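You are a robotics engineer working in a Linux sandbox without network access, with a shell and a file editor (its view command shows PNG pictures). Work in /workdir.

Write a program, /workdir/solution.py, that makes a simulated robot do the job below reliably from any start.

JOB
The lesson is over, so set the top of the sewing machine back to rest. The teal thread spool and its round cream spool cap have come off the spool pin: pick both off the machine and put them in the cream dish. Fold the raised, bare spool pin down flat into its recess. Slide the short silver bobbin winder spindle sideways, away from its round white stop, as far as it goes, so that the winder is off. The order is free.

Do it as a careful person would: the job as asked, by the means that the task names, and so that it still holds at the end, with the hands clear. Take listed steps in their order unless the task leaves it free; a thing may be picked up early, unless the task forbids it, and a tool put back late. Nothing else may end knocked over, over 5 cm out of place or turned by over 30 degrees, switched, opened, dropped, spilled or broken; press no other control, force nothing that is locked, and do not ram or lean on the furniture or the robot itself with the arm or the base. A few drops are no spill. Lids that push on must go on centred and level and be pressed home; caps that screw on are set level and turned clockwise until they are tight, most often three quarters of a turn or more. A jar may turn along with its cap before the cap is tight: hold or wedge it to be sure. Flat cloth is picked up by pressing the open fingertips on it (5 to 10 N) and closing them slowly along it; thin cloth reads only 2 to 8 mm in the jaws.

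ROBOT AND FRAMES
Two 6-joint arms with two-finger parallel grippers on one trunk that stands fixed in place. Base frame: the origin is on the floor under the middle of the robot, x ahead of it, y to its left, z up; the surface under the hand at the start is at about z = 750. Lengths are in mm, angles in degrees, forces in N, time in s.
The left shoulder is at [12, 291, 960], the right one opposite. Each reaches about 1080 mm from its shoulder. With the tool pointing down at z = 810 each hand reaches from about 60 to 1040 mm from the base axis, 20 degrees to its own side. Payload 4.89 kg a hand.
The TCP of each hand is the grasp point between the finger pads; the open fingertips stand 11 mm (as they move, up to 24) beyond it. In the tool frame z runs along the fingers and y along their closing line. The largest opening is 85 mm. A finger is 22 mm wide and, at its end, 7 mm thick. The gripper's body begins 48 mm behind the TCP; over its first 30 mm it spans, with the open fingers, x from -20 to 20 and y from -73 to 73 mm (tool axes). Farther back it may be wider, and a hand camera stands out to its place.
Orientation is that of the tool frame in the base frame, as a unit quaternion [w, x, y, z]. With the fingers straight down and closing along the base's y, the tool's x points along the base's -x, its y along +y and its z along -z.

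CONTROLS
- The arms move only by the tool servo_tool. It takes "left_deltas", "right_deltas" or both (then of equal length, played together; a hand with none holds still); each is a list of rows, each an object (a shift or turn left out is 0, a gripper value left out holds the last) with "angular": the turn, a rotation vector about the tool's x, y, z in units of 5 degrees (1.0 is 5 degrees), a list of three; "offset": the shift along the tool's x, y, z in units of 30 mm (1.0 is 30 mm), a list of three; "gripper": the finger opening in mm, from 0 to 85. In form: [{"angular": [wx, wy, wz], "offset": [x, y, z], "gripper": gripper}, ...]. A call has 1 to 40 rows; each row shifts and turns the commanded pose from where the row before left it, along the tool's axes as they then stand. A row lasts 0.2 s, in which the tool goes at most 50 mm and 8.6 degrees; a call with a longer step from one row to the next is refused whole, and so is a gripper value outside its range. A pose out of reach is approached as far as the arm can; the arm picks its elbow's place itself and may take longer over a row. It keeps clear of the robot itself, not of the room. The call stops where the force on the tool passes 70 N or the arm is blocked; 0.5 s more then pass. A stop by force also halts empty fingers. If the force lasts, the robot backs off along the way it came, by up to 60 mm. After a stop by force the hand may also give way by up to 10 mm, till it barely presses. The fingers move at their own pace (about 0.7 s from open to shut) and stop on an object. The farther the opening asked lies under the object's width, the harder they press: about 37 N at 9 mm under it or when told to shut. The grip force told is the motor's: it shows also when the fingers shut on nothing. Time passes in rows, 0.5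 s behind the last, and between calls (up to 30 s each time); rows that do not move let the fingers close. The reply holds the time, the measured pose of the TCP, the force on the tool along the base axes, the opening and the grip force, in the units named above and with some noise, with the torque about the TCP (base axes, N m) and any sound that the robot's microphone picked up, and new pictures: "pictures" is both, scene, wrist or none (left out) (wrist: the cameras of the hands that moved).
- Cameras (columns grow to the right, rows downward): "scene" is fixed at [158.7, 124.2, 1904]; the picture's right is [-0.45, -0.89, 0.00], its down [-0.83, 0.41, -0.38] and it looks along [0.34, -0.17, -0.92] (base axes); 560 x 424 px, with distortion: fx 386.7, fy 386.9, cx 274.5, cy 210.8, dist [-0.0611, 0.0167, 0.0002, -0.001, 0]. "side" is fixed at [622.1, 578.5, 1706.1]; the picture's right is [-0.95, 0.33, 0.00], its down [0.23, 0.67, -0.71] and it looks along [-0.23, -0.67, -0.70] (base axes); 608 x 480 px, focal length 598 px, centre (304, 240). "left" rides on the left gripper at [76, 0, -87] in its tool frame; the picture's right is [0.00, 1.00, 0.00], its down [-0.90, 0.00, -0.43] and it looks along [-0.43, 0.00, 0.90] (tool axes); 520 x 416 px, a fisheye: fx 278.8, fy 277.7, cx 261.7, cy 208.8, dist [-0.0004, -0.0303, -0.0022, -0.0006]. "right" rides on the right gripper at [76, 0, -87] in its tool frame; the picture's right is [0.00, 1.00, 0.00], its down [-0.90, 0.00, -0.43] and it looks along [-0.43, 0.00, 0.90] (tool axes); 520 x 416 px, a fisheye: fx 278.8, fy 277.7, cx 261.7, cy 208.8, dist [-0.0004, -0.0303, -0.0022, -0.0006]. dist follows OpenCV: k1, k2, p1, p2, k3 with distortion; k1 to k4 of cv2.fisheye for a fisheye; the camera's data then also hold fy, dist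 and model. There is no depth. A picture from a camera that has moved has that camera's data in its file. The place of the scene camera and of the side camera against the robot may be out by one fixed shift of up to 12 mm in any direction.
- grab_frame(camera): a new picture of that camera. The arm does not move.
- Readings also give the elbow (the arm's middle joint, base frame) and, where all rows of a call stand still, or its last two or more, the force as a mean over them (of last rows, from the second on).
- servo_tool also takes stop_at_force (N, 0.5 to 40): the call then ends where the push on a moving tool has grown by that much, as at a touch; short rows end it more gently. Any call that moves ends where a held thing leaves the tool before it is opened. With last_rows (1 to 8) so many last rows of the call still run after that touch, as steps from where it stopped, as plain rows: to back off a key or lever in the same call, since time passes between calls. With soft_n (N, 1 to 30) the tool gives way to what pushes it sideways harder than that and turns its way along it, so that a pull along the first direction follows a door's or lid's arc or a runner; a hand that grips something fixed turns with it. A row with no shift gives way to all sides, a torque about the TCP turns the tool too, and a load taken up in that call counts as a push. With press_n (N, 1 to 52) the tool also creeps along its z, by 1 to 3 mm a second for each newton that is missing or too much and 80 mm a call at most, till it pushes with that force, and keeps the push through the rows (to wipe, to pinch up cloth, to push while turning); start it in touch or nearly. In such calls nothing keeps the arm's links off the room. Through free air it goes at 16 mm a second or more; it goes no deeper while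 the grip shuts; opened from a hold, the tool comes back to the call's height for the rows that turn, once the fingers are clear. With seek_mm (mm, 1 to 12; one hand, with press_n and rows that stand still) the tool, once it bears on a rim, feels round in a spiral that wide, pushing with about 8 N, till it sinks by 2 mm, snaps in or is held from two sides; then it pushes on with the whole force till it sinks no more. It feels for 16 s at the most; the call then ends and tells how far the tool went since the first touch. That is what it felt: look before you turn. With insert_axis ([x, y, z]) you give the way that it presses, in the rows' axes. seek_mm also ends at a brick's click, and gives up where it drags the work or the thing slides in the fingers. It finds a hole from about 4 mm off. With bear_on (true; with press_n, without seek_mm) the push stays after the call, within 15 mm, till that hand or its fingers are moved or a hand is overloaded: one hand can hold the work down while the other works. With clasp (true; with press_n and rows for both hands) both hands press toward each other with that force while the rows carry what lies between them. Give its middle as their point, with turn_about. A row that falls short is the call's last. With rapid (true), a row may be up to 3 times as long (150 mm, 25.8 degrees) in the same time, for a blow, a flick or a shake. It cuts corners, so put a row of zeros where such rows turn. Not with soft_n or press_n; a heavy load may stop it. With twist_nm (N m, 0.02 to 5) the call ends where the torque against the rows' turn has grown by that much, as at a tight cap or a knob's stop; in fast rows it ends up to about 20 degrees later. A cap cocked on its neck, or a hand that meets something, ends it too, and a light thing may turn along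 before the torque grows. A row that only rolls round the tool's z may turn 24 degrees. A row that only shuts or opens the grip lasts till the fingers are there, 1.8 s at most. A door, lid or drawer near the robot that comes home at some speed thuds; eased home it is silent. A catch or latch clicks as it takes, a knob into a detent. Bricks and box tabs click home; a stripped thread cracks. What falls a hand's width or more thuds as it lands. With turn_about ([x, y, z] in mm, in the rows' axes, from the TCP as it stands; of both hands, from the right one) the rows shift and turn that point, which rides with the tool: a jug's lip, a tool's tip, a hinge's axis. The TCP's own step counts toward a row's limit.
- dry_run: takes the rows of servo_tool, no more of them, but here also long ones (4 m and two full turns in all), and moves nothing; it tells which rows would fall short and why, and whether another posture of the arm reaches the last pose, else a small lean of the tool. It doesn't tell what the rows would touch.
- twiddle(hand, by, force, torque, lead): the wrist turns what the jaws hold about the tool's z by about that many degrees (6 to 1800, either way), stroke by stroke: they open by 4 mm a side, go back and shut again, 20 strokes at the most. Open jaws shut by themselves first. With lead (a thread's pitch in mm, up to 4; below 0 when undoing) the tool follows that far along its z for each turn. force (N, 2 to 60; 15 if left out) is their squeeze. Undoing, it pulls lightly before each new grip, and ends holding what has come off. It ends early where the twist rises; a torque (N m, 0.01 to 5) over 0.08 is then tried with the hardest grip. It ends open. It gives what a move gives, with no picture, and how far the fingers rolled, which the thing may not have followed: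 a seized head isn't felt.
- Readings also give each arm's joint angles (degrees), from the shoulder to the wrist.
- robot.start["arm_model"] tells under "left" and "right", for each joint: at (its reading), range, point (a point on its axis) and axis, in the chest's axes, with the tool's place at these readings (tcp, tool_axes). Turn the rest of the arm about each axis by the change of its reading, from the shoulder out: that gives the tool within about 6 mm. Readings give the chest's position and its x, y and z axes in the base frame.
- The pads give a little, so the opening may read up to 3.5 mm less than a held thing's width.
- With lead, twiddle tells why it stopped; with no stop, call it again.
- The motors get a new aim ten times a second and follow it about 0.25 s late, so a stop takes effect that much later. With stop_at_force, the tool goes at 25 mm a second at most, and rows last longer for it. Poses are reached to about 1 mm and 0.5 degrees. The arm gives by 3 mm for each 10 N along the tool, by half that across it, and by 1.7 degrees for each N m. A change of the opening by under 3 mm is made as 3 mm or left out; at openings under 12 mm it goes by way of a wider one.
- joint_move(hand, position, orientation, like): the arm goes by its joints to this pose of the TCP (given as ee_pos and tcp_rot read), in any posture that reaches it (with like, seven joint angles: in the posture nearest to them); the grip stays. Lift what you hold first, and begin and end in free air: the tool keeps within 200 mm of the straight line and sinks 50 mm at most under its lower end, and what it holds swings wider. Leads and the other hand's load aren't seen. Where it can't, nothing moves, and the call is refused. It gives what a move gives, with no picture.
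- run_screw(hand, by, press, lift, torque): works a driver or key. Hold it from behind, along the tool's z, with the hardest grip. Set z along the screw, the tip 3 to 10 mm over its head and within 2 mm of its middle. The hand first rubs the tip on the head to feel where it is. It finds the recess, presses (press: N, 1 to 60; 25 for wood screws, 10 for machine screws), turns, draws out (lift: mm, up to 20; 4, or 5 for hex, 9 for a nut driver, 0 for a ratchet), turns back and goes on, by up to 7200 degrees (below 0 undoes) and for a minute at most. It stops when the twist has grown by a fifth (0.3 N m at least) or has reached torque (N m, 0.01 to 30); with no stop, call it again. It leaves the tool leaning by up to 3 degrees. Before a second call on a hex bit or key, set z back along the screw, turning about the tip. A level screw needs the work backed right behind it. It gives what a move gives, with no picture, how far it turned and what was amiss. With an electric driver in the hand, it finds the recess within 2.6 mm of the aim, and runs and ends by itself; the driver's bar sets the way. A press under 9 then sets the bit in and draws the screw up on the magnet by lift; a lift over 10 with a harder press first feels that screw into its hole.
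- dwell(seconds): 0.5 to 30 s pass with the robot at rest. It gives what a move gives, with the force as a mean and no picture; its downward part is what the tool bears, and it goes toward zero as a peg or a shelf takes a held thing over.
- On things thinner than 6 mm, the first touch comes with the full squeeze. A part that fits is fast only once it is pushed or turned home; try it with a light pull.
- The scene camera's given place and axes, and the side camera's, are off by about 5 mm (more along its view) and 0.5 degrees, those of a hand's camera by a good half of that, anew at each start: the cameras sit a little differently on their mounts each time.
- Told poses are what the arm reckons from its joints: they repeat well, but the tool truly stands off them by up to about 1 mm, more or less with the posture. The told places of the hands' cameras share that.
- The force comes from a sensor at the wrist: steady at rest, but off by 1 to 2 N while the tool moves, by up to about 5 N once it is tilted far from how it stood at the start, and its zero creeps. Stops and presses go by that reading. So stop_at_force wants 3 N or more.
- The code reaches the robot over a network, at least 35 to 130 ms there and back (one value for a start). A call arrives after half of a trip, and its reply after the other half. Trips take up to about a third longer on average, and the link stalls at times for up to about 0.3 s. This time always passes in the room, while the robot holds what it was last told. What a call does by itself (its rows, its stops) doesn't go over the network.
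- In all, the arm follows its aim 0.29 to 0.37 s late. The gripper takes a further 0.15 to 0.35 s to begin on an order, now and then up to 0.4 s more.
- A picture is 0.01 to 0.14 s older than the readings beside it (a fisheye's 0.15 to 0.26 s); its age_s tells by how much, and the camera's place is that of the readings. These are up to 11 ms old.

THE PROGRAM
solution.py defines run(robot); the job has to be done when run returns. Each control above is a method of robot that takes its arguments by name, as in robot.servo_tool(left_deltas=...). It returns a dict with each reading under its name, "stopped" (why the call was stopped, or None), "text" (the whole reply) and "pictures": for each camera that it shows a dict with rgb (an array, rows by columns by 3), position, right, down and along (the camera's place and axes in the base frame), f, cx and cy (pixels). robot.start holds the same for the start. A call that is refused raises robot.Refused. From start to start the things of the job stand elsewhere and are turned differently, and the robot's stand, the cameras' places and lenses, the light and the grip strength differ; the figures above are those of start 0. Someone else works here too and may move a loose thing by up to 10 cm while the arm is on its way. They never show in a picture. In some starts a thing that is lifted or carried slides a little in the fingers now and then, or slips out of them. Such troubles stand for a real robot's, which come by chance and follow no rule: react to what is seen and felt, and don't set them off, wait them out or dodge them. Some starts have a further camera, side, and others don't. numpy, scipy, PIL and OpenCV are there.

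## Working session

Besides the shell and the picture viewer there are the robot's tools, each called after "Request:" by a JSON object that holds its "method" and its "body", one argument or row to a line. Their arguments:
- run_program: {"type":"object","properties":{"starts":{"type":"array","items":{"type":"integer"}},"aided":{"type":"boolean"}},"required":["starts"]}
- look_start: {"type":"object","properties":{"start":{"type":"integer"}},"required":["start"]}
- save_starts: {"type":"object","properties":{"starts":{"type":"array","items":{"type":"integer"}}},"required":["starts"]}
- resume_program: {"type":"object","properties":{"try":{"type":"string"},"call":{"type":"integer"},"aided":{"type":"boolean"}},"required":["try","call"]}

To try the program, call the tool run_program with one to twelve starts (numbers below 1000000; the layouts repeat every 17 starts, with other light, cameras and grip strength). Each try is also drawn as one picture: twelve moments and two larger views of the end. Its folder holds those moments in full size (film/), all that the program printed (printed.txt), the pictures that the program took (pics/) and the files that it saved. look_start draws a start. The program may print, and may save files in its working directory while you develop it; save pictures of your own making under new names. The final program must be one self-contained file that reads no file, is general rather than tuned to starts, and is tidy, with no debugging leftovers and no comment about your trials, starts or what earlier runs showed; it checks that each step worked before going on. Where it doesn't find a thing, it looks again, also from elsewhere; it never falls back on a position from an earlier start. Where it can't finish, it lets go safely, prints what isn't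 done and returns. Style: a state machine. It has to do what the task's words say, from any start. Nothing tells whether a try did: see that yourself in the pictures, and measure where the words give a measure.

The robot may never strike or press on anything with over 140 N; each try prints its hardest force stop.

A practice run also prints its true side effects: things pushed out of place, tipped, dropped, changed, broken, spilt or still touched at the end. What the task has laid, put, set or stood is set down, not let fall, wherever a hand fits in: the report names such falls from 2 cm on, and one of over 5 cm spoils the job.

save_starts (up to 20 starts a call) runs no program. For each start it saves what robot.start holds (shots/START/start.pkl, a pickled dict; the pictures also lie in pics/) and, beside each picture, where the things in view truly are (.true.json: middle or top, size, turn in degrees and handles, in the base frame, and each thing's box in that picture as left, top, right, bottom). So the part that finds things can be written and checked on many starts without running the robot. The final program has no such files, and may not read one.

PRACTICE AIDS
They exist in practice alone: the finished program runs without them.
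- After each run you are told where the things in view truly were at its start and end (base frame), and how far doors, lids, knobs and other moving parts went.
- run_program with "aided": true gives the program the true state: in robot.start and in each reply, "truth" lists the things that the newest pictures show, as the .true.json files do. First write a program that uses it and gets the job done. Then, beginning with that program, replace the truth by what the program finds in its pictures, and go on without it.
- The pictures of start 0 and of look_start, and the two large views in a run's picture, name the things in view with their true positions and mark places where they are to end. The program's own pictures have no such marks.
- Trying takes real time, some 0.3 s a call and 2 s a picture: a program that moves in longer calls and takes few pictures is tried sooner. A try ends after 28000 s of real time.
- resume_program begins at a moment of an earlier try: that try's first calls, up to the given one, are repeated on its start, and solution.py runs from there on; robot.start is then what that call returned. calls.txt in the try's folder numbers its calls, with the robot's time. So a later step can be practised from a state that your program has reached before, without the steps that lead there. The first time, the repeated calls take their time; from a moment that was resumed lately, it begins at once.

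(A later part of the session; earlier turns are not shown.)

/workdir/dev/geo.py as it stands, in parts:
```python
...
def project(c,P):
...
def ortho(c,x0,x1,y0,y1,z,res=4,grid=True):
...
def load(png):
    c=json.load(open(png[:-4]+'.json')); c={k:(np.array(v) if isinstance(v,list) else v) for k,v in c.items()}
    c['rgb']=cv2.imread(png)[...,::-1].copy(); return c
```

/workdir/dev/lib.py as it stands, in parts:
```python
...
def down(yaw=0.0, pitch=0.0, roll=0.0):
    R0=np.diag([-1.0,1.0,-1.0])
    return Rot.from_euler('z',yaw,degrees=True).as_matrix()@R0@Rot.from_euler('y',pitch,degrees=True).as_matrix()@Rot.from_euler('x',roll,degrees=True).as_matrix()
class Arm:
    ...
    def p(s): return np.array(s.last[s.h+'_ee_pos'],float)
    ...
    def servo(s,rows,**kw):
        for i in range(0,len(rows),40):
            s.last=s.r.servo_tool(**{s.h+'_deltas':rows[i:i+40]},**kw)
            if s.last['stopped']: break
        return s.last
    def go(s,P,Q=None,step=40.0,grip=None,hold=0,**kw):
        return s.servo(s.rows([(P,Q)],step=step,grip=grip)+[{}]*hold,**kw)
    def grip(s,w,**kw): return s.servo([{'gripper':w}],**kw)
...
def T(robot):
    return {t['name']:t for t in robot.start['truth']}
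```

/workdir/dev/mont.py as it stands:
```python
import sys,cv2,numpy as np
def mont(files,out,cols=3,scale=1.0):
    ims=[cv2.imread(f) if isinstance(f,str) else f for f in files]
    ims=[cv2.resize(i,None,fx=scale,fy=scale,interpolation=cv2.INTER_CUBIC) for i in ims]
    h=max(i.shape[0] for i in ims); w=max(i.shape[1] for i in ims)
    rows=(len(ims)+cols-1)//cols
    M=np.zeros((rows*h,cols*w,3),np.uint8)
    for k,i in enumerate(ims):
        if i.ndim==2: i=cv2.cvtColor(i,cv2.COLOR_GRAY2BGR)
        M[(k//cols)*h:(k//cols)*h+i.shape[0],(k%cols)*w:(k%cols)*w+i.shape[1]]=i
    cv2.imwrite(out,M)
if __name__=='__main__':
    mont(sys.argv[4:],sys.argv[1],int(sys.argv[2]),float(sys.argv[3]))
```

View /workdir/dev/v.png

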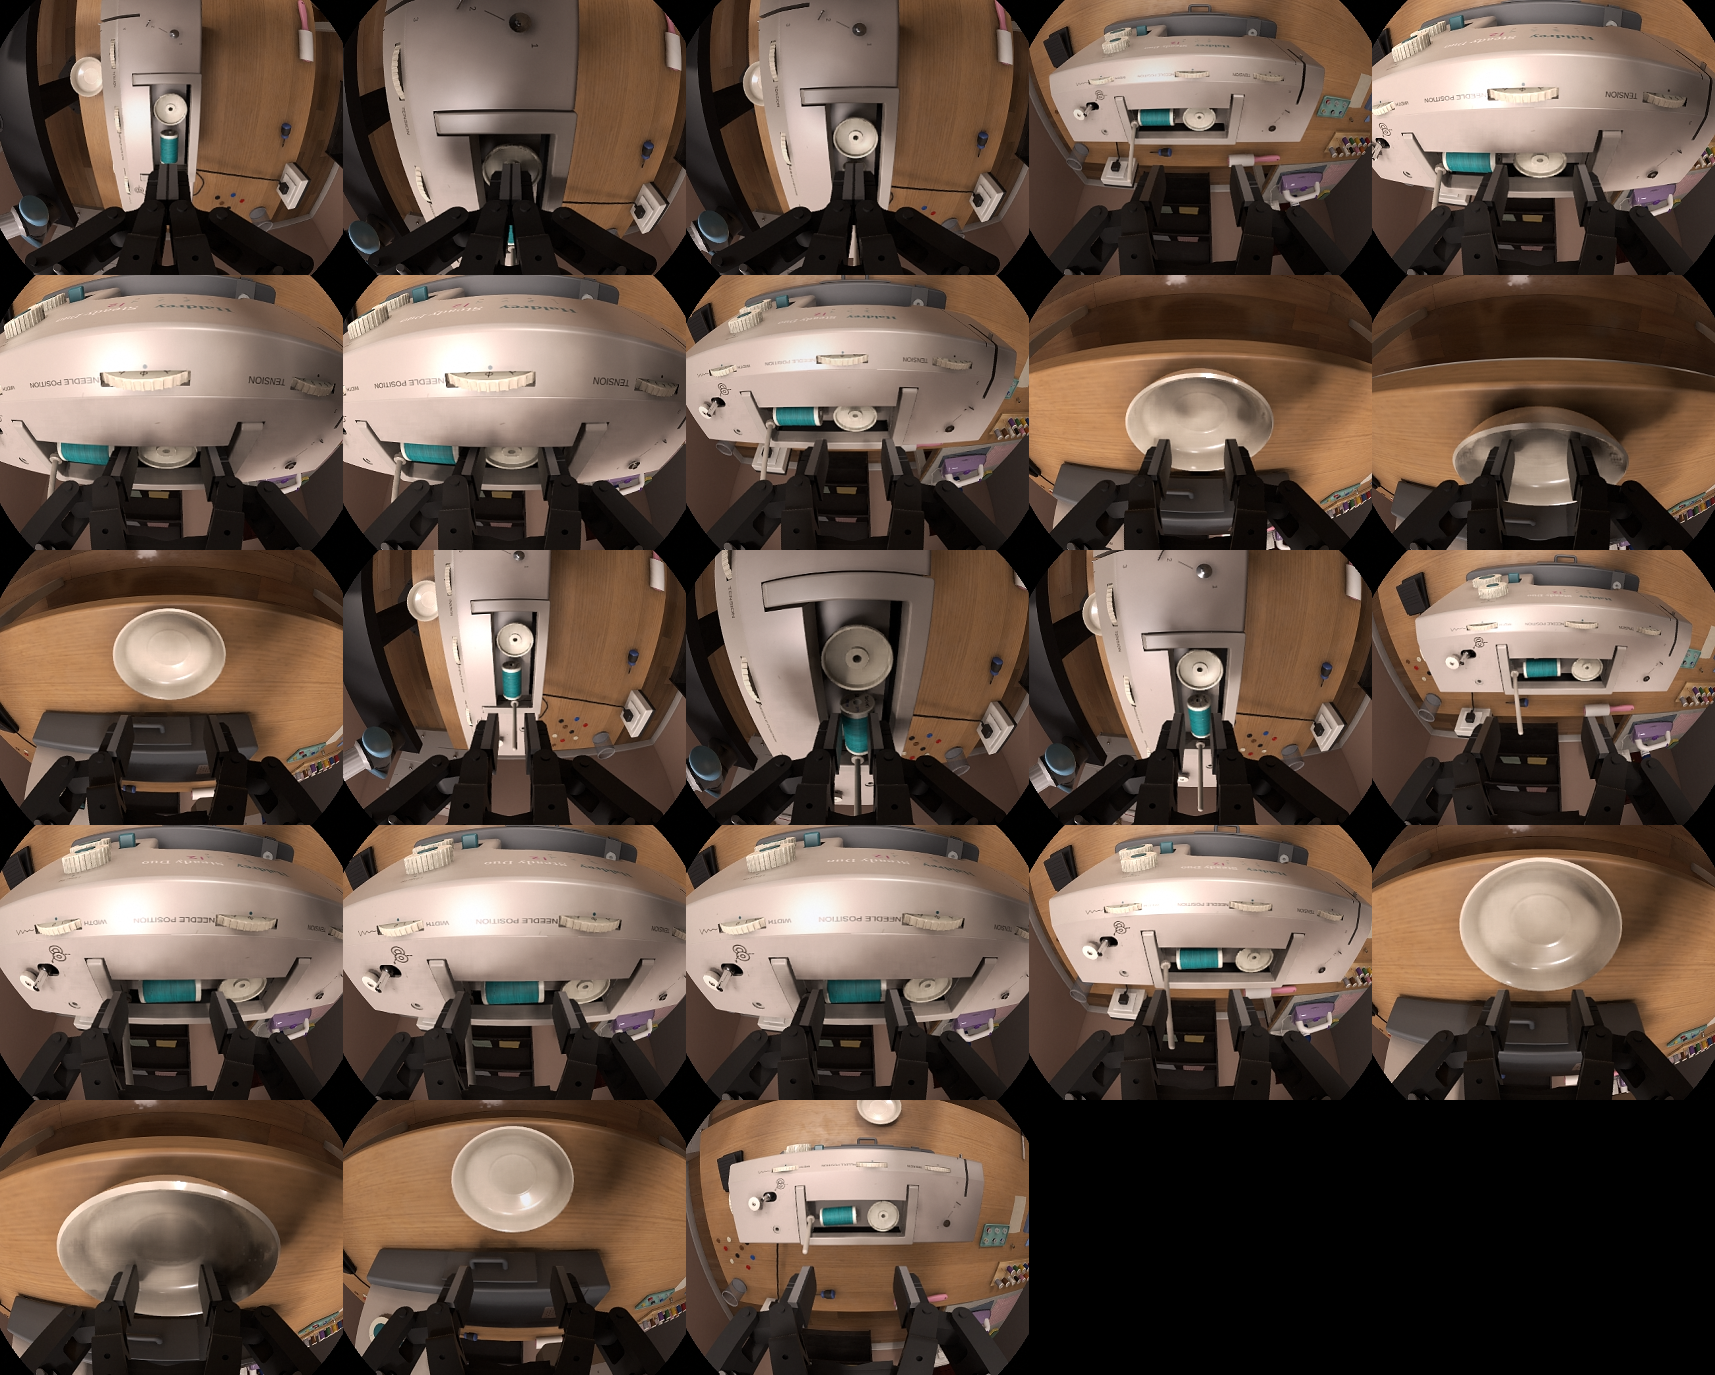

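```bash
cd /workdir/dev; cat > ba.py <<'E'
from geo import *; from mont import mont
import glob,sys
from scipy.optimize import least_squares
from scipy.spatial.transform import Rotation as Rot
def corr(c,q):
    A=np.stack([c['right'],c['down'],c['along']],1)
    u,_,vt=np.linalg.svd(A); A=u@vt
    B=A@Rot.from_rotvec(np.radians(q[3:6])).as_matrix()
    d=dict(c); d['position']=c['position']+A@q[:3]; d['right'],d['down'],d['along']=B.T; return d
if __name__=='__main__':
  fs=sorted(glob.glob('../runs/002*/pics/*left.png'))[1:]+sorted(glob.glob('../runs/003*/pics/*left.png'))[1:]+sorted(glob.glob('../runs/007*/pics/*left.png'))[1:]
  C=[load(f) for f in fs]; keep=[i for i,c in enumerate(C) if c['position'][2]>1150 and c['position'][0]>450]; C=[C[i] for i in keep]; fs=[fs[i] for i in keep]
  print(len(C))
  x0,x1,y0,y1,res=535,675,-150,240,2
  O=[cv2.cvtColor(ortho(c,x0,x1,y0,y1,1044,res,False),cv2.COLOR_BGR2GRAY).astype(np.float32) for c in C]
  H=[cv2.GaussianBlur(np.log(o+15),(0,0),1.2)-cv2.GaussianBlur(np.log(o+15),(0,0),6) for o in O]
  ref=0
  pts=[(597,-73),(646,-71),(586,-30),(586,118),(580,-57),(640,170),(605,-22),(605,110),(565,-42),(562,68),(562,155),(575,200),(612,182)]
  obs=[]
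  for k,(x,y) in enumerate(pts):
    r=22; i,j=int((x-x0)*res),int((y-y0)*res); t=H[ref][i-r:i+r+1,j-r:j+r+1]
    for v,h in enumerate(H):
        s=28; w=h[max(0,i-r-s):i+r+s+1,max(0,j-r-s):j+r+s+1]; m=cv2.matchTemplate(w,t,cv2.TM_CCOEFF_NORMED)
        a,b=np.unravel_index(m.argmax(),m.shape)
        if m[a,b]<0.75 or a in(0,m.shape[0]-1) or b in (0,m.shape[1]-1): continue
        da=0.5*(m[a-1,b]-m[a+1,b])/(m[a-1,b]-2*m[a,b]+m[a+1,b]); db=0.5*(m[a,b-1]-m[a,b+1])/(m[a,b-1]-2*m[a,b]+m[a,b+1])
        P=[x0+(max(0,i-r-s)+a+da+r)/res,y0+(max(0,j-r-s)+b+db+r)/res,1044]
        obs.append((k,v,project(C[v],P)))
  print(len(obs))
  def f(p):
    cs=[corr(c,p[:6]) for c in C]; P=p[6:].reshape(-1,3)
    return np.concatenate([project(cs[v],P[k])-uv for k,v,uv in obs]+[p[:3]/10,p[3:6]/1,(P[:,2]-1044)/50])
  s=least_squares(f,np.r_[np.zeros(6),np.array([[x,y,1044] for x,y in pts]).ravel()],loss='cauchy',f_scale=0.5)
  print(s.x[:6].round(2)); print(np.c_[pts,s.x[6:].reshape(-1,3).round(1)]); r=f(s.x)[:2*len(obs)].reshape(-1,2); print(np.median(np.abs(r)))
  for v in range(len(C)): 
    m=[i for i,o in enumerate(obs) if o[1]==v]; print(fs[v],C[v]['position'],len(m),np.median(r[m],0).round(2) if m else '')
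  np.save('q0.npy',s.x[:6])
E
python3 ba.py
```

```text
26
193
[ 2.08 -3.14  4.7   0.34  0.43  0.09]
[[ 597.   -73.   591.5  -66.  1044.7]
 [ 646.   -71.   639.5  -64.2 1044. ]
 [ 586.   -30.   580.4  -24.1 1045. ]
 [ 586.   118.   580.9  120.7 1045. ]
 [ 580.   -57.   574.9  -50.4 1044.8]
 [ 640.   170.   633.3  170.9 1047.7]
 [ 605.   -22.   599.3  -16.4 1045. ]
 [ 605.   110.   599.5  113.1 1045.3]
 [ 565.   -42.   560.4  -37.1 1040.8]
 [ 562.    68.   557.8   71.8 1045.9]
 [ 562.   155.   557.9  158.8 1041.1]
 [ 575.   200.   571.4  201.5 1045.4]
 [ 612.   182.   605.9  183.2 1046.5]]
0.19558724298484975
../runs/002_start0/pics/006_left.png [ 551.2   48.8 1349. ] 13 [-0.11 -0.01]
../runs/002_start0/pics/010_left.png [ 570.3   42.3 1323.8] 12 [ 0.2  -0.84]
../runs/002_start0/pics/015_left.png [ 625.7   67.9 1201.1] 7 [ 0.09 -0.03]
../runs/002_start0/pics/020_left.png [ 599.3  -23.9 1227.4] 7 [0.59 0.17]
../runs/002_start0/pics/024_left.png [ 476.6  -69.  1204. ] 5 [0.08 0.07]
../runs/002_start0/pics/029_left.png [ 488.6   46.8 1226. ] 8 [-0.01  0.06]
../runs/002_start0/pics/034_left.png [ 627.2  151.4 1247.6] 8 [-0.17 -0.  ]
../runs/002_start0/pics/039_left.png [ 698.1   15.6 1287.4] 6 [0.39 0.53]
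../runs/002_start0/pics/043_left.png [ 697.9   13.8 1286.8] 6 [0.88 0.02]
../runs/003_start0/pics/005_left.png [ 626.1  174.4 1223.3] 6 [ 0.15 -0.28]
../runs/003_start0/pics/020_left.png [ 625.8  182.4 1245.8] 6 [-0.06 -0.01]
../runs/003_start0/pics/036_left.png [ 551.    78.7 1256.4] 11 [-0.03  0.04]
../runs/003_start0/pics/040_left.png [ 550.6   78.4 1163.3] 9 [0.09 0.09]
../runs/003_start0/pics/044_left.png [ 550.9   79.  1152. ] 7 [-0.15 -0.04]
../runs/003_start0/pics/048_left.png [ 550.6   78.  1151.8] 7 [ 0.11 -0.27]
../runs/003_start0/pics/051_left.png [ 550.7   78.7 1216.7] 10 [-0.06  0.34]
../runs/003_start0/pics/067_left.png [ 550.8   49.  1275.9] 11 [-0.2   0.27]
../runs/007_start0/pics/005_left.png [ 626.6  144.4 1270.9] 4 [ 0.15 -0.21]
../runs/007_start0/pics/017_left.png [ 627.6  150.5 1200.6] 3 [ 0.08 -0.48]
../runs/007_start0/pics/022_left.png [ 471.1   73.9 1230.5] 9 [ 0.34 -0.2 ]
../runs/007_start0/pics/036_left.png [ 494.1   76.7 1165.2] 8 [-0.01  0.04]
../runs/007_start0/pics/055_left.png [ 625.7  153.1 1245.2] 3 [-0.22  0.06]
../runs/007_start0/pics/065_left.png [ 626.8  170.5 1188.3] 1 [-0.25 -0.25]
../runs/007_start0/pics/070_left.png [ 471.7   24.1 1230.6] 8 [-0.08 -0.16]
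../runs/007_start0/pics/084_left.png [ 488.1   24.1 1183.6] 7 [-0.08  0.1 ]
../runs/007_start0/pics/103_left.png [ 551.3   48.  1275.9] 11 [-0.17  0.03]
```

```bash
cd /workdir/dev; python3 - <<'E'
from ba import *
q=np.load('q0.npy')
L=lambda r,n: corr(load(glob.glob(f'../runs/{r}*/pics/{n}_left.png')[0]),q)
mont([ortho(L('002','015'),525,675,-150,250,1044.7,res=4.2),ortho(L('002','020'),525,675,-150,250,1044.7,res=4.2)],'v.png',1)
E
```

```text
(no output)
```

View /workdir/dev/v.png

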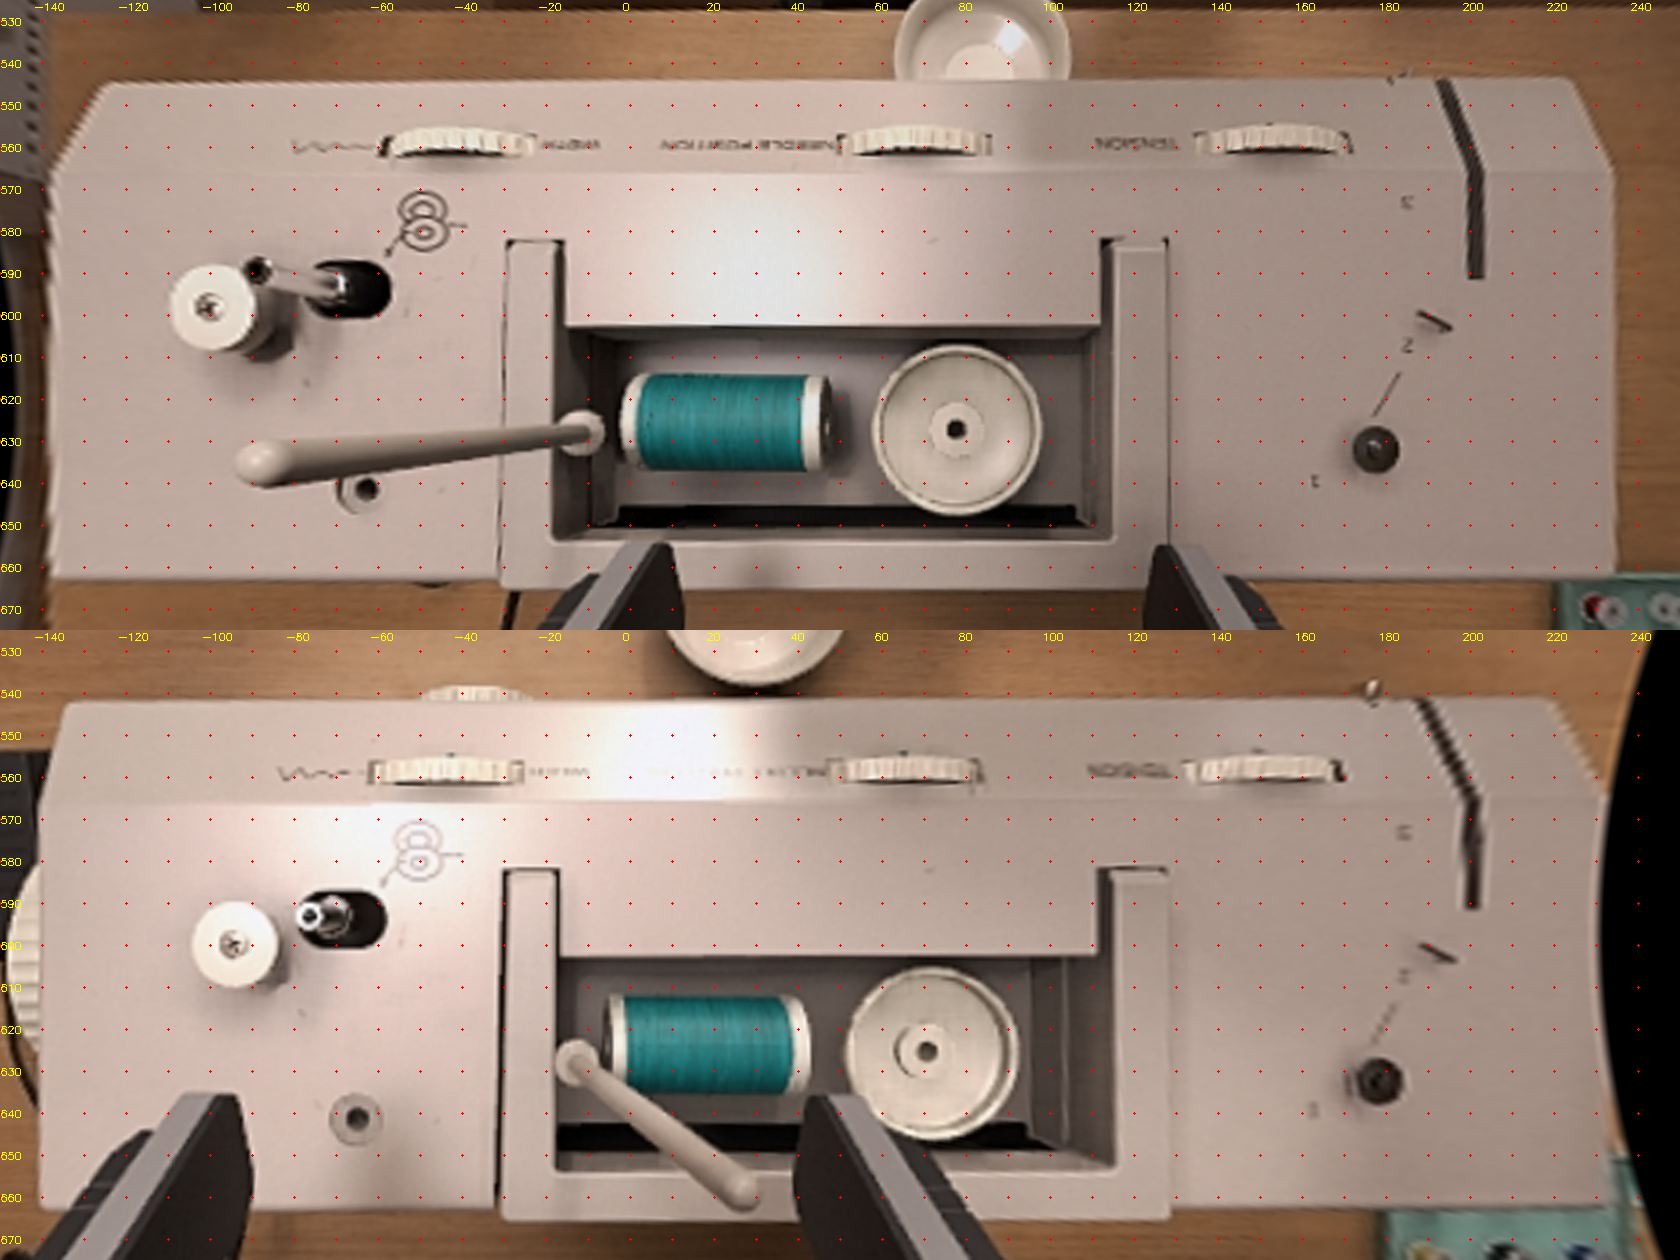

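```bash
cd /workdir/dev; python3 - <<'E'
from ba import *
q=np.load('q0.npy')
L=lambda r,n: corr(load(glob.glob(f'../runs/{r}*/pics/{n}_left.png')[0]),q)
a,b=L('002','015'),L('002','020')
for n,p1,p2 in [('pin tip',(635.5,-88.5),(658.5,25.5)),('spindle',(589.5,-89.5),(593.3,-76.7)),('stop',(598.3,-101),(599.8,-94.8)),('cap',(627.2,77.7),(625.2,70.6)),('guide',(632,177.5),(632.3,178.3)),('hole',(641.3,-62.7),(641.2,-65)),('collar',(627.8,-12),(627.5,-13.2))]:
    P,e=tri([a,b],[project(a,[*p1,1044.7]),project(b,[*p2,1044.7])]); print(n,P.round(1),np.round(e,1))
E
cd /workdir; cat > dev/e7.py <<'E'
def tip(w): return 11+np.sqrt(57.15**2-(w/2-4.9)**2)-43.04
def run(robot):
    t=T(robot)
    piv=np.array(t['spool pin']['pivot']); sp=np.array(t['thread spool']['centre']); cap=np.array(t['spool cap']['centre']); dish=np.array(t['button dish']['centre'])
    A=Arm(robot,'left'); B=Arm(robot,'right')
    B.go([300,-420,1320]); A.last=B.last
    def at(P,R,w): return np.array(P,float)-R[:,2]*tip(w)
    def tp(): return np.round(A.p+A.R[:,2]*tip(A.opening),1)
    def say(n): print(n,tp(),A.F,A.opening,A.last['left_grip_force'],(A.last['stopped'] or '')[:60])
    def pic():
        A.servo([{}]); r=robot.grab_frame(camera='left'); d={x['name']:x for x in r['truth']}; print('   ',[ (x['name'],x['centre'],x.get('tilt'),x.get('yaw'),x.get('now')) for x in r['truth'] if x['name'] in ('spool cap','thread spool')]); return d
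    R=down(0,0); w=36
    A.go(at([cap[0],cap[1],1160],R,w),R,grip=w); A.go(at([cap[0],cap[1],1050],R,w),R); 
    A.go(at([cap[0],cap[1],1033],R,w),R,step=3,stop_at_force=4); say('in')
    A.go(at([cap[0],cap[1]-14,1033],R,w),R,step=1,stop_at_force=3); say('spool'); y0=tp()[1]
    A.go(at([cap[0],cap[1]+14,1033],R,w),R,step=1,stop_at_force=3); say('wall'); y1=tp()[1]
    yc=(y0+y1)/2; print('room',y1-y0+w,yc)
    w=46
    A.go(at([cap[0],yc,1033],R,w),R); A.grip(w); say('open'); pic()
    A.go(at([cap[0],yc,1020],R,w),R,step=1.5,stop_at_force=4); say('down'); pic()
    A.go(A.p+[0,0,0.7],R)
    A.grip(38); say('grip'); pic()
    A.go(A.p+[0,0,25],R,step=5,stop_at_force=8); say('lift'); 
    A.go(A.p+[0,20,60],R,step=20); pic()
    D=at([dish[0]-12,dish[1],758],R,43)
    A.go([D[0],D[1],A.p[2]],R); A.go(D+[0,0,40],R); pic()
    A.go(D+[0,0,-15],R,step=3,stop_at_force=4); say('set'); pic()
    A.grip(50); A.go(A.p+[0,0,100],R); pic()
    # drag the spool
    A.go([A.p[0],A.p[1],1180],R); R=down(-90,-20); w=18
    A.go(at([sp[0],sp[1]+40,1150],R,w),R,grip=w); d=pic(); sp=np.array(d['thread spool']['centre'])
    A.go(at([sp[0],sp[1]-2,1054],R,w),R); 
    A.go(at([sp[0],sp[1]-6,1035],R,w),R,step=1.5,stop_at_force=3); say('on spool'); pic()
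    A.go(A.p+[0,66-sp[1],-0.6],R,step=4); say('dragged')
    A.go(A.p+[0,0,60],R); d=pic(); sp=np.array(d['thread spool']['centre'])
E
cat dev/lib.py dev/e7.py > solution.py
```

```text
pin tip [ 628.1    2.4 1131.7] [0. 0.]
spindle [ 593.4  -71.3 1062.1] [0.2 0.2]
stop [ 599.7  -91.3 1053.3] [0. 0.]
cap [ 627.7   78.5 1029.6] [0. 0.]
guide [ 631.9  176.1 1046.7] [0. 0.]
hole [ 641.9  -65.8 1041.3] [0.2 0.2]
collar [ 627.9  -13.1 1042.7] [0. 0.]
```

Request:
{"method": "run_program", "body": {
  "starts": [0],
  "aided": true
}}

```text
start 0: the program ran to its end; ended at 61 s after 44 calls; force stops 0; side effects: none; picture: runs/008_start0/film.png
truly, at the start (base frame, mm): spool cap middle [628.0, 79.0, 1025.0], turned 90.0 degrees; button dish middle [394.0, 108.0, 767.0], turned 24.0 degrees; thread spool middle [626.0, 21.0, 1030.0], turned 180.0 degrees; spool pin middle [628.0, -5.0, 1080.0], turned to 80.0 degrees (shut 0.0, open 80.0); bobbin winder middle [594.0, -69.0, 1045.0], slid to 7.0 (shut 0.0, open 7.0); thread tension dial middle [558.0, 155.0, 1020.0], turned to 41.1 degrees (shut 0.0, open 110.0); winder spindle middle [594.0, -69.0, 1054.0], turned to 0.0 degrees (shut 0.0, open 360.0); stitch width dial middle [559.0, -42.0, 1020.0], turned to -0.0 degrees (shut 0.0, open 88.0); needle position dial middle [558.0, 68.0, 1020.0], turned to 24.0 degrees (shut 0.0, open 48.0); stitch length dial middle [531.0, -40.0, 984.0], turned to 100.0 degrees (shut 0.0, open 200.0); carrying handle middle [641.0, 58.0, 1040.0], turned to -0.0 degrees (shut 0.0, open 90.0); handwheel middle [604.0, -153.0, 987.0], turned to -0.0 degrees (shut 0.0, open 360.0); stitch selector dial middle [531.0, -71.0, 904.0], turned to 60.0 degrees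 (shut 0.0, open 180.0); reverse lever middle [532.0, -23.0, 910.0], slid to -0.0 (shut 0.0, open 20.0)
truly, at the end (base frame, mm): spool cap middle [628.0, 79.0, 1025.0], turned 90.0 degrees; button dish middle [430.0, 26.0, 767.0], turned 17.0 degrees; thread spool middle [627.0, 24.0, 1031.0], turned -177.0 degrees; spool pin middle [628.0, -5.0, 1080.0], turned to 80.0 degrees (shut 0.0, open 80.0); bobbin winder middle [594.0, -69.0, 1045.0], slid to 7.0 (shut 0.0, open 7.0); carrying handle middle [641.0, 58.0, 1040.0], turned to -0.0 degrees (shut 0.0, open 90.0); needle position dial middle [558.0, 68.0, 1020.0], turned to 24.0 degrees (shut 0.0, open 48.0); thread tension dial middle [558.0, 155.0, 1020.0], turned to 41.1 degrees (shut 0.0, open 110.0); winder spindle middle [594.0, -69.0, 1054.0], turned to 0.0 degrees (shut 0.0, open 360.0); stitch width dial middle [559.0, -42.0, 1020.0], turned to -0.0 degrees (shut 0.0, open 88.0); thread take-up lever middle [541.0, 201.0, 1022.0], slid to 0.1 (shut 0.0, open 34.0); stitch length dial middle [531.0, -40.0, 984.0], turned to 100.0 degrees (shut 0.0, open 200.0); sewing machine middle [600.0, 50.0, 902.0], turned -90.0 degrees; reverse lever middle [532.0, -23.0, 910.0], slid to -0.0 (shut 0.0, open 20.0); handwheel middle [604.0, -153.0, 987.0], turned to -0.0 degrees (shut 0.0, open 360.0); stitch selector dial middle [531.0, -71.0, 904.0], turned to 60.0 degrees (shut 0.0, open 180.0)
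truly, parts that move: spool pin turns from 0 (shut) to 80 (open) degrees: 80 at the start, 80 to 80 on the way, 80 at the end; bobbin winder slides from 0 (shut) to 7 (open) mm: 7 at the start, 7 to 7 on the way, 7 at the end; thread tension dial turns from 0 (shut) to 110 (open) degrees: 41.1 at the start, 41.1 to 41.1 on the way, 41.1 at the end; winder spindle turns from 0 (shut) to 360 (open) degrees: 0 at the start, 0 to 0 on the way, 0 at the end; stitch width dial turns from 0 (shut) to 88 (open) degrees: -0 at the start, -0 to -0 on the way, -0 at the end; needle position dial turns from 0 (shut) to 48 (open) degrees: 24 at the start, 24 to 24 on the way, 24 at the end; stitch length dial turns from 0 (shut) to 200 (open) degrees: 100 at the start, 100 to 100 on the way, 100 at the end; carrying handle turns from 0 (shut) to 90 (open) degrees: -0 at the start, -0 to -0 on the way, -0 at the end
in [ 628.1   79.3 1033.1] [0.  0.3 0.4] 36.3 0.0 
spool [ 627.5   72.4 1033.1] [-0.5  1.5 -0.1] 35.9 0.0 stopped in row 10 (left hand): the force on the tool changed
wall [ 627.6   82.4 1033.2] [-0.1 -1.8 -0.3] 35.9 0.1 stopped in row 13 (left hand): the force on the tool changed
room 46.0 77.4
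open [ 628.2   77.6 1032.8] [-0.4  1.5  0.3] 46.0 0.1 
    [('spool cap', [628.0, 79.0, 1025.0], 180, 90.0, None), ('thread spool', [626.0, 18.0, 1030.0], 90, 179.0, None)]
down [ 628.1   77.6 1031.9] [-0.2  0.8 -0.8] 45.6 0.1 stopped in row 3 (left hand): the force on the tool changed 
    [('spool cap', [628.0, 79.0, 1025.0], 180, 90.0, None), ('thread spool', [626.0, 18.0, 1031.0], 90, -179.0, None)]
grip [ 628.2   77.5 1032.1] [-0.3  0.2  0. ] 38.2 0.0 
    [('spool cap', [628.0, 79.0, 1025.0], 180, 90.0, None), ('thread spool', [626.0, 18.0, 1030.0], 90, 179.0, None)]
lift [ 627.8   77.5 1057.6] [-0.2  0.3 -0.2] 38.2 0.0 
    [('spool cap', [628.0, 79.0, 1025.0], 180, 90.0, None), ('thread spool', [626.0, 18.0, 1030.0], 90, 179.0, None)]
    [('spool cap', [628.0, 79.0, 1025.0], 180, 90.0, None), ('thread spool', [626.0, 18.0, 1030.0], 90, 179.0, None)]
set [382.9 108.4 749.8] [0.5 0.  1. ] 38.2 0.1 stopped in row 19 (left hand): the force on the tool changed
    [('spool cap', [628.0, 79.0, 1025.0], 180, 90.0, None), ('thread spool', [626.0, 18.0, 1030.0], 90, 179.0, None)]
    [('spool cap', [628.0, 79.0, 1025.0], 180, 90.0, None), ('thread spool', [626.0, 18.0, 1030.0], 90, 179.0, None)]
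    [('spool cap', [628.0, 79.0, 1025.0], 180, 90.0, None), ('thread spool', [626.0, 18.0, 1030.0], 90, 179.0, None)]
on spool [ 626.    13.  1041.2] [0.1 0.  1. ] 17.6 0.4 stopped in row 12 (left hand): the force on the tool changed
    [('spool cap', [628.0, 79.0, 1025.0], 180, 90.0, None), ('thread spool', [626.0, 18.0, 1031.0], 90, 179.0, None)]
dragged [ 625.8   60.8 1040.3] [ 0.3 -0.5  0. ] 17.6 0.1 
    [('spool cap', [628.0, 79.0, 1025.0], 180, 90.0, None), ('thread spool', [627.0, 24.0, 1031.0], 90, -177.0, None)]
```

```bash
cd /workdir; d=$(ls -d runs/* | tail -1); cat $d/printed.txt | head -12;  python3 dev/mont.py dev/v.png 5 0.66 $(ls $d/pics/*left.png | tail -n +2)
```

```text
in [ 628.1   79.3 1033.1] [0.  0.3 0.4] 36.3 0.0 
spool [ 627.5   72.4 1033.1] [-0.5  1.5 -0.1] 35.9 0.0 stopped in row 10 (left hand): the force on the tool changed
wall [ 627.6   82.4 1033.2] [-0.1 -1.8 -0.3] 35.9 0.1 stopped in row 13 (left hand): the force on the tool changed
room 46.0 77.4
open [ 628.2   77.6 1032.8] [-0.4  1.5  0.3] 46.0 0.1 
    [('spool cap', [628.0, 79.0, 1025.0], 180, 90.0, None), ('thread spool', [626.0, 18.0, 1030.0], 90, 179.0, None)]
down [ 628.1   77.6 1031.9] [-0.2  0.8 -0.8] 45.6 0.1 stopped in row 3 (left hand): the force on the tool changed 
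    [('spool cap', [628.0, 79.0, 1025.0], 180, 90.0, None), ('thread spool', [626.0, 18.0, 1031.0], 90, -179.0, None)]
grip [ 628.2   77.5 1032.1] [-0.3  0.2  0. ] 38.2 0.0 
    [('spool cap', [628.0, 79.0, 1025.0], 180, 90.0, None), ('thread spool', [626.0, 18.0, 1030.0], 90, 179.0, None)]
lift [ 627.8   77.5 1057.6] [-0.2  0.3 -0.2] 38.2 0.0 
    [('spool cap', [628.0, 79.0, 1025.0], 180, 90.0, None), ('thread spool', [626.0, 18.0, 1030.0], 90, 179.0, None)]
```

View /workdir/dev/v.png

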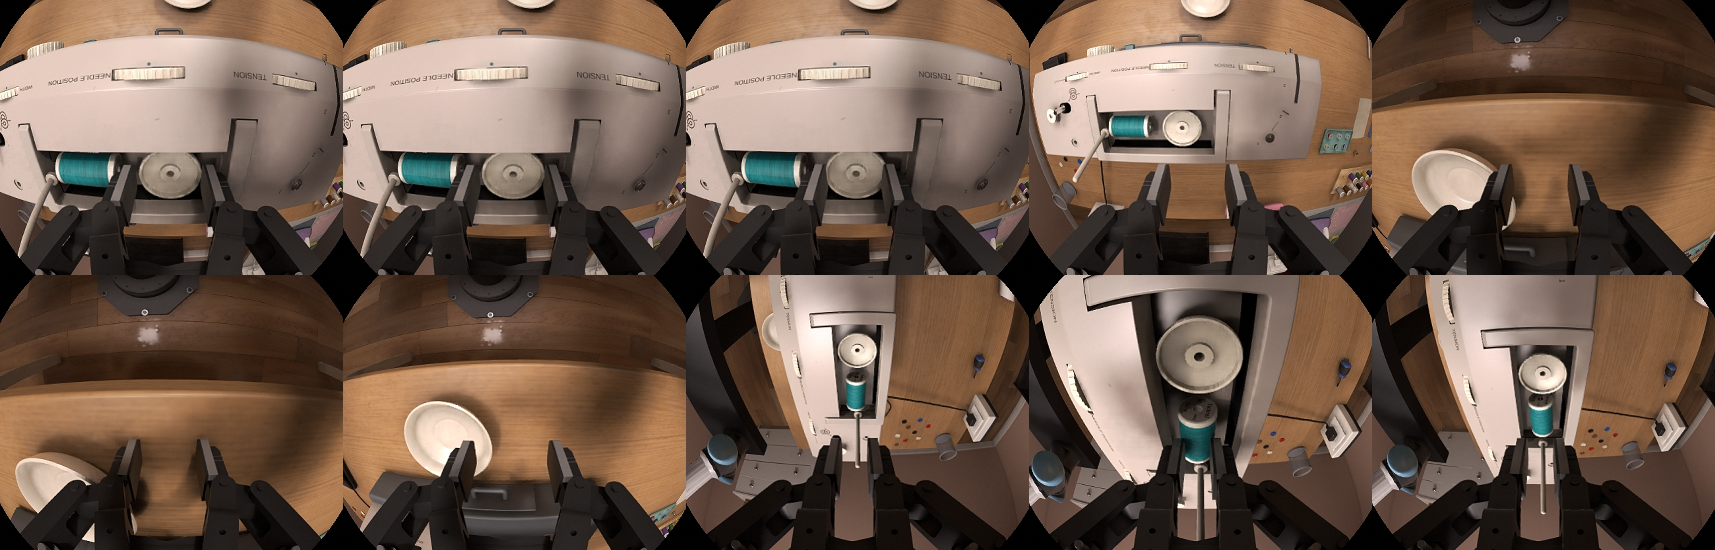

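```bash
cd /workdir; cat > dev/hd.py <<'E'
def tip(w): return 11+np.sqrt(57.15**2-(w/2-4.9)**2)-43.04
def run(robot):
    global A,B,piv,sp,cap,dish,rb
    t=T(robot); rb=robot
    piv=np.array(t['spool pin']['pivot']); sp=np.array(t['thread spool']['centre']); cap=np.array(t['spool cap']['centre']); dish=np.array(t['button dish']['centre'])
    A=Arm(robot,'left'); B=Arm(robot,'right')
    if B.p[1]>-300: B.go([300,-420,1320]); A.last=B.last
    main()
def at(P,R,w): return np.array(P,float)-R[:,2]*tip(w)
def tp(): return np.round(A.p+A.R[:,2]*tip(A.opening),1)
def say(n): print(n,tp(),A.F,A.opening,A.last['left_grip_force'],(A.last['stopped'] or '')[:60])
def pic(cam='left'):
    global sp,cap,dish
    A.servo([{}]); r=rb.grab_frame(camera=cam); d={x['name']:x for x in r['truth']}
    print('   ',[ (x['name'],x['centre'],x.get('tilt'),x.get('yaw')) if 'tilt' in x else (x['name'],x['now']) for x in r['truth'] if x['name'] in ('spool cap','thread spool','spool pin','bobbin winder')])
    if 'thread spool' in d: sp=np.array(d['thread spool']['centre'])
    if 'spool cap' in d: cap=np.array(d['spool cap']['centre'])
    if 'button dish' in d: dish=np.array(d['button dish']['centre'])
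E
cat > dev/e8.py <<'E'
def main():
    R=down(-90,-20); w=18
    A.go(at([sp[0],sp[1]+40,1150],R,w),R,grip=w); pic()
    A.go(at([sp[0],sp[1]+0,1054],R,w),R); 
    A.go(at([sp[0],sp[1]-5,1035],R,w),R,step=1.5,stop_at_force=3); say('on spool')
    A.go(A.p+[0,0,-1.5],R); say('press'); z=A.p[2]; x=A.p[0]
    for i in range(6):
        A.servo([{'offset':list(R.T@np.array([0,2.5,0])/30)}]*2); say('drag'); pic()
    A.go(A.p+[0,20,60],R); pic()
E
cat dev/lib.py dev/hd.py dev/e8.py > solution.py
```

```text
(no output)
```

Request:
{"method": "run_program", "body": {
  "starts": [0],
  "aided": true
}}

```text
start 0: the program ran to its end; ended at 27 s after 28 calls; force stops 0; side effects: none; picture: runs/009_start0/film.png
truly, at the start (base frame, mm): spool cap middle [628.0, 79.0, 1025.0], turned 90.0 degrees; button dish middle [394.0, 108.0, 767.0], turned 24.0 degrees; thread spool middle [626.0, 21.0, 1030.0], turned 180.0 degrees; spool pin middle [628.0, -5.0, 1080.0], turned to 80.0 degrees (shut 0.0, open 80.0); bobbin winder middle [594.0, -69.0, 1045.0], slid to 7.0 (shut 0.0, open 7.0); thread tension dial middle [558.0, 155.0, 1020.0], turned to 41.1 degrees (shut 0.0, open 110.0); winder spindle middle [594.0, -69.0, 1054.0], turned to 0.0 degrees (shut 0.0, open 360.0); stitch width dial middle [559.0, -42.0, 1020.0], turned to -0.0 degrees (shut 0.0, open 88.0); needle position dial middle [558.0, 68.0, 1020.0], turned to 24.0 degrees (shut 0.0, open 48.0); stitch length dial middle [531.0, -40.0, 984.0], turned to 100.0 degrees (shut 0.0, open 200.0); carrying handle middle [641.0, 58.0, 1040.0], turned to -0.0 degrees (shut 0.0, open 90.0); handwheel middle [604.0, -153.0, 987.0], turned to -0.0 degrees (shut 0.0, open 360.0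); stitch selector dial middle [531.0, -71.0, 904.0], turned to 60.0 degrees (shut 0.0, open 180.0); reverse lever middle [532.0, -23.0, 910.0], slid to -0.0 (shut 0.0, open 20.0)
truly, at the end (base frame, mm): spool cap middle [628.0, 92.0, 1025.0], turned 90.0 degrees; button dish middle [394.0, 108.0, 767.0], turned 24.0 degrees; thread spool middle [626.0, 47.0, 1030.0], turned 179.0 degrees; spool pin middle [628.0, -5.0, 1080.0], turned to 80.0 degrees (shut 0.0, open 80.0); bobbin winder middle [594.0, -69.0, 1045.0], slid to 7.0 (shut 0.0, open 7.0); carrying handle middle [641.0, 58.0, 1040.0], turned to -0.0 degrees (shut 0.0, open 90.0); needle position dial middle [558.0, 68.0, 1020.0], turned to 24.0 degrees (shut 0.0, open 48.0); thread tension dial middle [558.0, 155.0, 1020.0], turned to 41.1 degrees (shut 0.0, open 110.0); winder spindle middle [594.0, -69.0, 1054.0], turned to 0.0 degrees (shut 0.0, open 360.0); stitch width dial middle [559.0, -42.0, 1020.0], turned to -0.0 degrees (shut 0.0, open 88.0); thread take-up lever middle [541.0, 201.0, 1022.0], slid to 0.1 (shut 0.0, open 34.0); stitch length dial middle [531.0, -40.0, 984.0], turned to 100.0 degrees (shut 0.0, open 200.0); sewing machine middle [600.0, 50.0, 902.0], turned -90.0 degrees; reverse lever middle [532.0, -23.0, 910.0], slid to -0.0 (shut 0.0, open 20.0); handwheel middle [604.0, -153.0, 987.0], turned to 0.0 degrees (shut 0.0, open 360.0); stitch selector dial middle [531.0, -71.0, 904.0], turned to 60.0 degrees (shut 0.0, open 180.0)
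truly, parts that move: spool pin turns from 0 (shut) to 80 (open) degrees: 80 at the start, 80 to 80 on the way, 80 at the end; bobbin winder slides from 0 (shut) to 7 (open) mm: 7 at the start, 7 to 7 on the way, 7 at the end; thread tension dial turns from 0 (shut) to 110 (open) degrees: 41.1 at the start, 41.1 to 41.1 on the way, 41.1 at the end; winder spindle turns from 0 (shut) to 360 (open) degrees: 0 at the start, 0 to 0 on the way, 0 at the end; stitch width dial turns from 0 (shut) to 88 (open) degrees: -0 at the start, -0 to -0 on the way, -0 at the end; needle position dial turns from 0 (shut) to 48 (open) degrees: 24 at the start, 24 to 24 on the way, 24 at the end; stitch length dial turns from 0 (shut) to 200 (open) degrees: 100 at the start, 100 to 100 on the way, 100 at the end; carrying handle turns from 0 (shut) to 90 (open) degrees: -0 at the start, -0 to -0 on the way, -0 at the end
    [('spool cap', [628.0, 79.0, 1025.0], 180, 90.0), ('thread spool', [626.0, 21.0, 1030.0], 90, 180.0), ('spool pin', 80.0), ('bobbin winder', 7.0)]
on spool [ 626.2   16.9 1041. ] [ 0.3 -0.1  0.9] 17.9 0.4 stopped in row 12 (left hand): the force on the tool changed
press [ 626.2   17.1 1040.8] [0.1 0.  3.8] 18.3 0.1 
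drag [ 625.8   22.  1040.9] [ 0.7 -1.6  3.1] 17.9 1.0 
    [('spool cap', [628.0, 79.0, 1025.0], 180, 90.0), ('thread spool', [626.0, 26.0, 1031.0], 90, 180.0), ('spool pin', 80.0), ('bobbin winder', 7.0)]
drag [ 625.5   26.7 1040.9] [-0.1 -1.6  3.1] 18.3 0.6 
    [('spool cap', [628.0, 79.0, 1025.0], 180, 90.0), ('thread spool', [626.0, 30.0, 1031.0], 90, 180.0), ('spool pin', 80.0), ('bobbin winder', 7.0)]
drag [ 625.5   32.1 1041. ] [ 0.  -1.7  3.3] 17.9 0.6 
    [('spool cap', [628.0, 81.0, 1025.0], 180, 90.0), ('thread spool', [625.0, 35.0, 1031.0], 90, 180.0), ('spool pin', 80.0), ('bobbin winder', 7.0)]
drag [ 625.3   36.6 1040.8] [ 0.  -1.3  4. ] 17.9 0.9 
    [('spool cap', [628.0, 85.0, 1025.0], 180, 90.0), ('thread spool', [625.0, 39.0, 1031.0], 90, 180.0), ('spool pin', 80.0), ('bobbin winder', 7.0)]
drag [ 625.3   41.5 1041. ] [ 0.6 -1.7  2.3] 17.9 0.7 
    [('spool cap', [628.0, 89.0, 1025.0], 180, 90.0), ('thread spool', [625.0, 43.0, 1031.0], 90, 180.0), ('spool pin', 80.0), ('bobbin winder', 7.0)]
drag [ 625.9   46.1 1040.9] [ 0.2 -2.4  2.8] 18.3 0.6 
    [('spool cap', [628.0, 92.0, 1025.0], 180, 90.0), ('thread spool', [626.0, 47.0, 1031.0], 90, 180.0), ('spool pin', 80.0), ('bobbin winder', 7.0)]
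    [('spool cap', [628.0, 92.0, 1025.0], 180, 90.0), ('thread spool', [626.0, 47.0, 1030.0], 90, 179.0), ('spool pin', 80.0), ('bobbin winder', 7.0)]
```

```bash
cd /workdir; cat > dev/e9.py <<'E'
def main():
    def probe(name,P,d,R,w=0):
        A.go(at(P,R,w),R,step=20,stop_at_force=10)
        A.go(at(np.array(P)+d,R,w),R,step=3,stop_at_force=4)
        print(name,'extent',round(tp()[0]-665.2,1),'depth',round(1047.2-tp()[2],1),A.opening,bool(A.last['stopped']))
        A.go(A.p+[15,0,0],R)
    R=down(-90,0); w=56
    A.go(at([725,60,1160],R,w),R,grip=w)
    x=725
    for d in [30,36,39,42,45,48,52,56,62,70,80,90,100,110]:
        probe('thick',[x,60,1047.2-d],[-40,0,0],R,w); x=tp()[0]
    A.go(at([x,60,1120],R,w),R); R=down(180-360*1,0)
    A.go(at([700,60,1120],R,w),down(-135,0)); R=down(-150,0)
    R=down(0,0); A.go(at([700,60,1120],R,w),down(-60,0)); A.go(at([700,60,1120],R,w),R); x=700
    for d in [30,38,42,46,52,60,70,78]:
        probe('wide',[x,60,1047.2-d],[-30,0,0],R,w); x=tp()[0]
    A.go(at([x,60,1170],R,w),R)
E
cat dev/lib.py dev/hd.py dev/e9.py > solution.py
```

```text
(no output)
```

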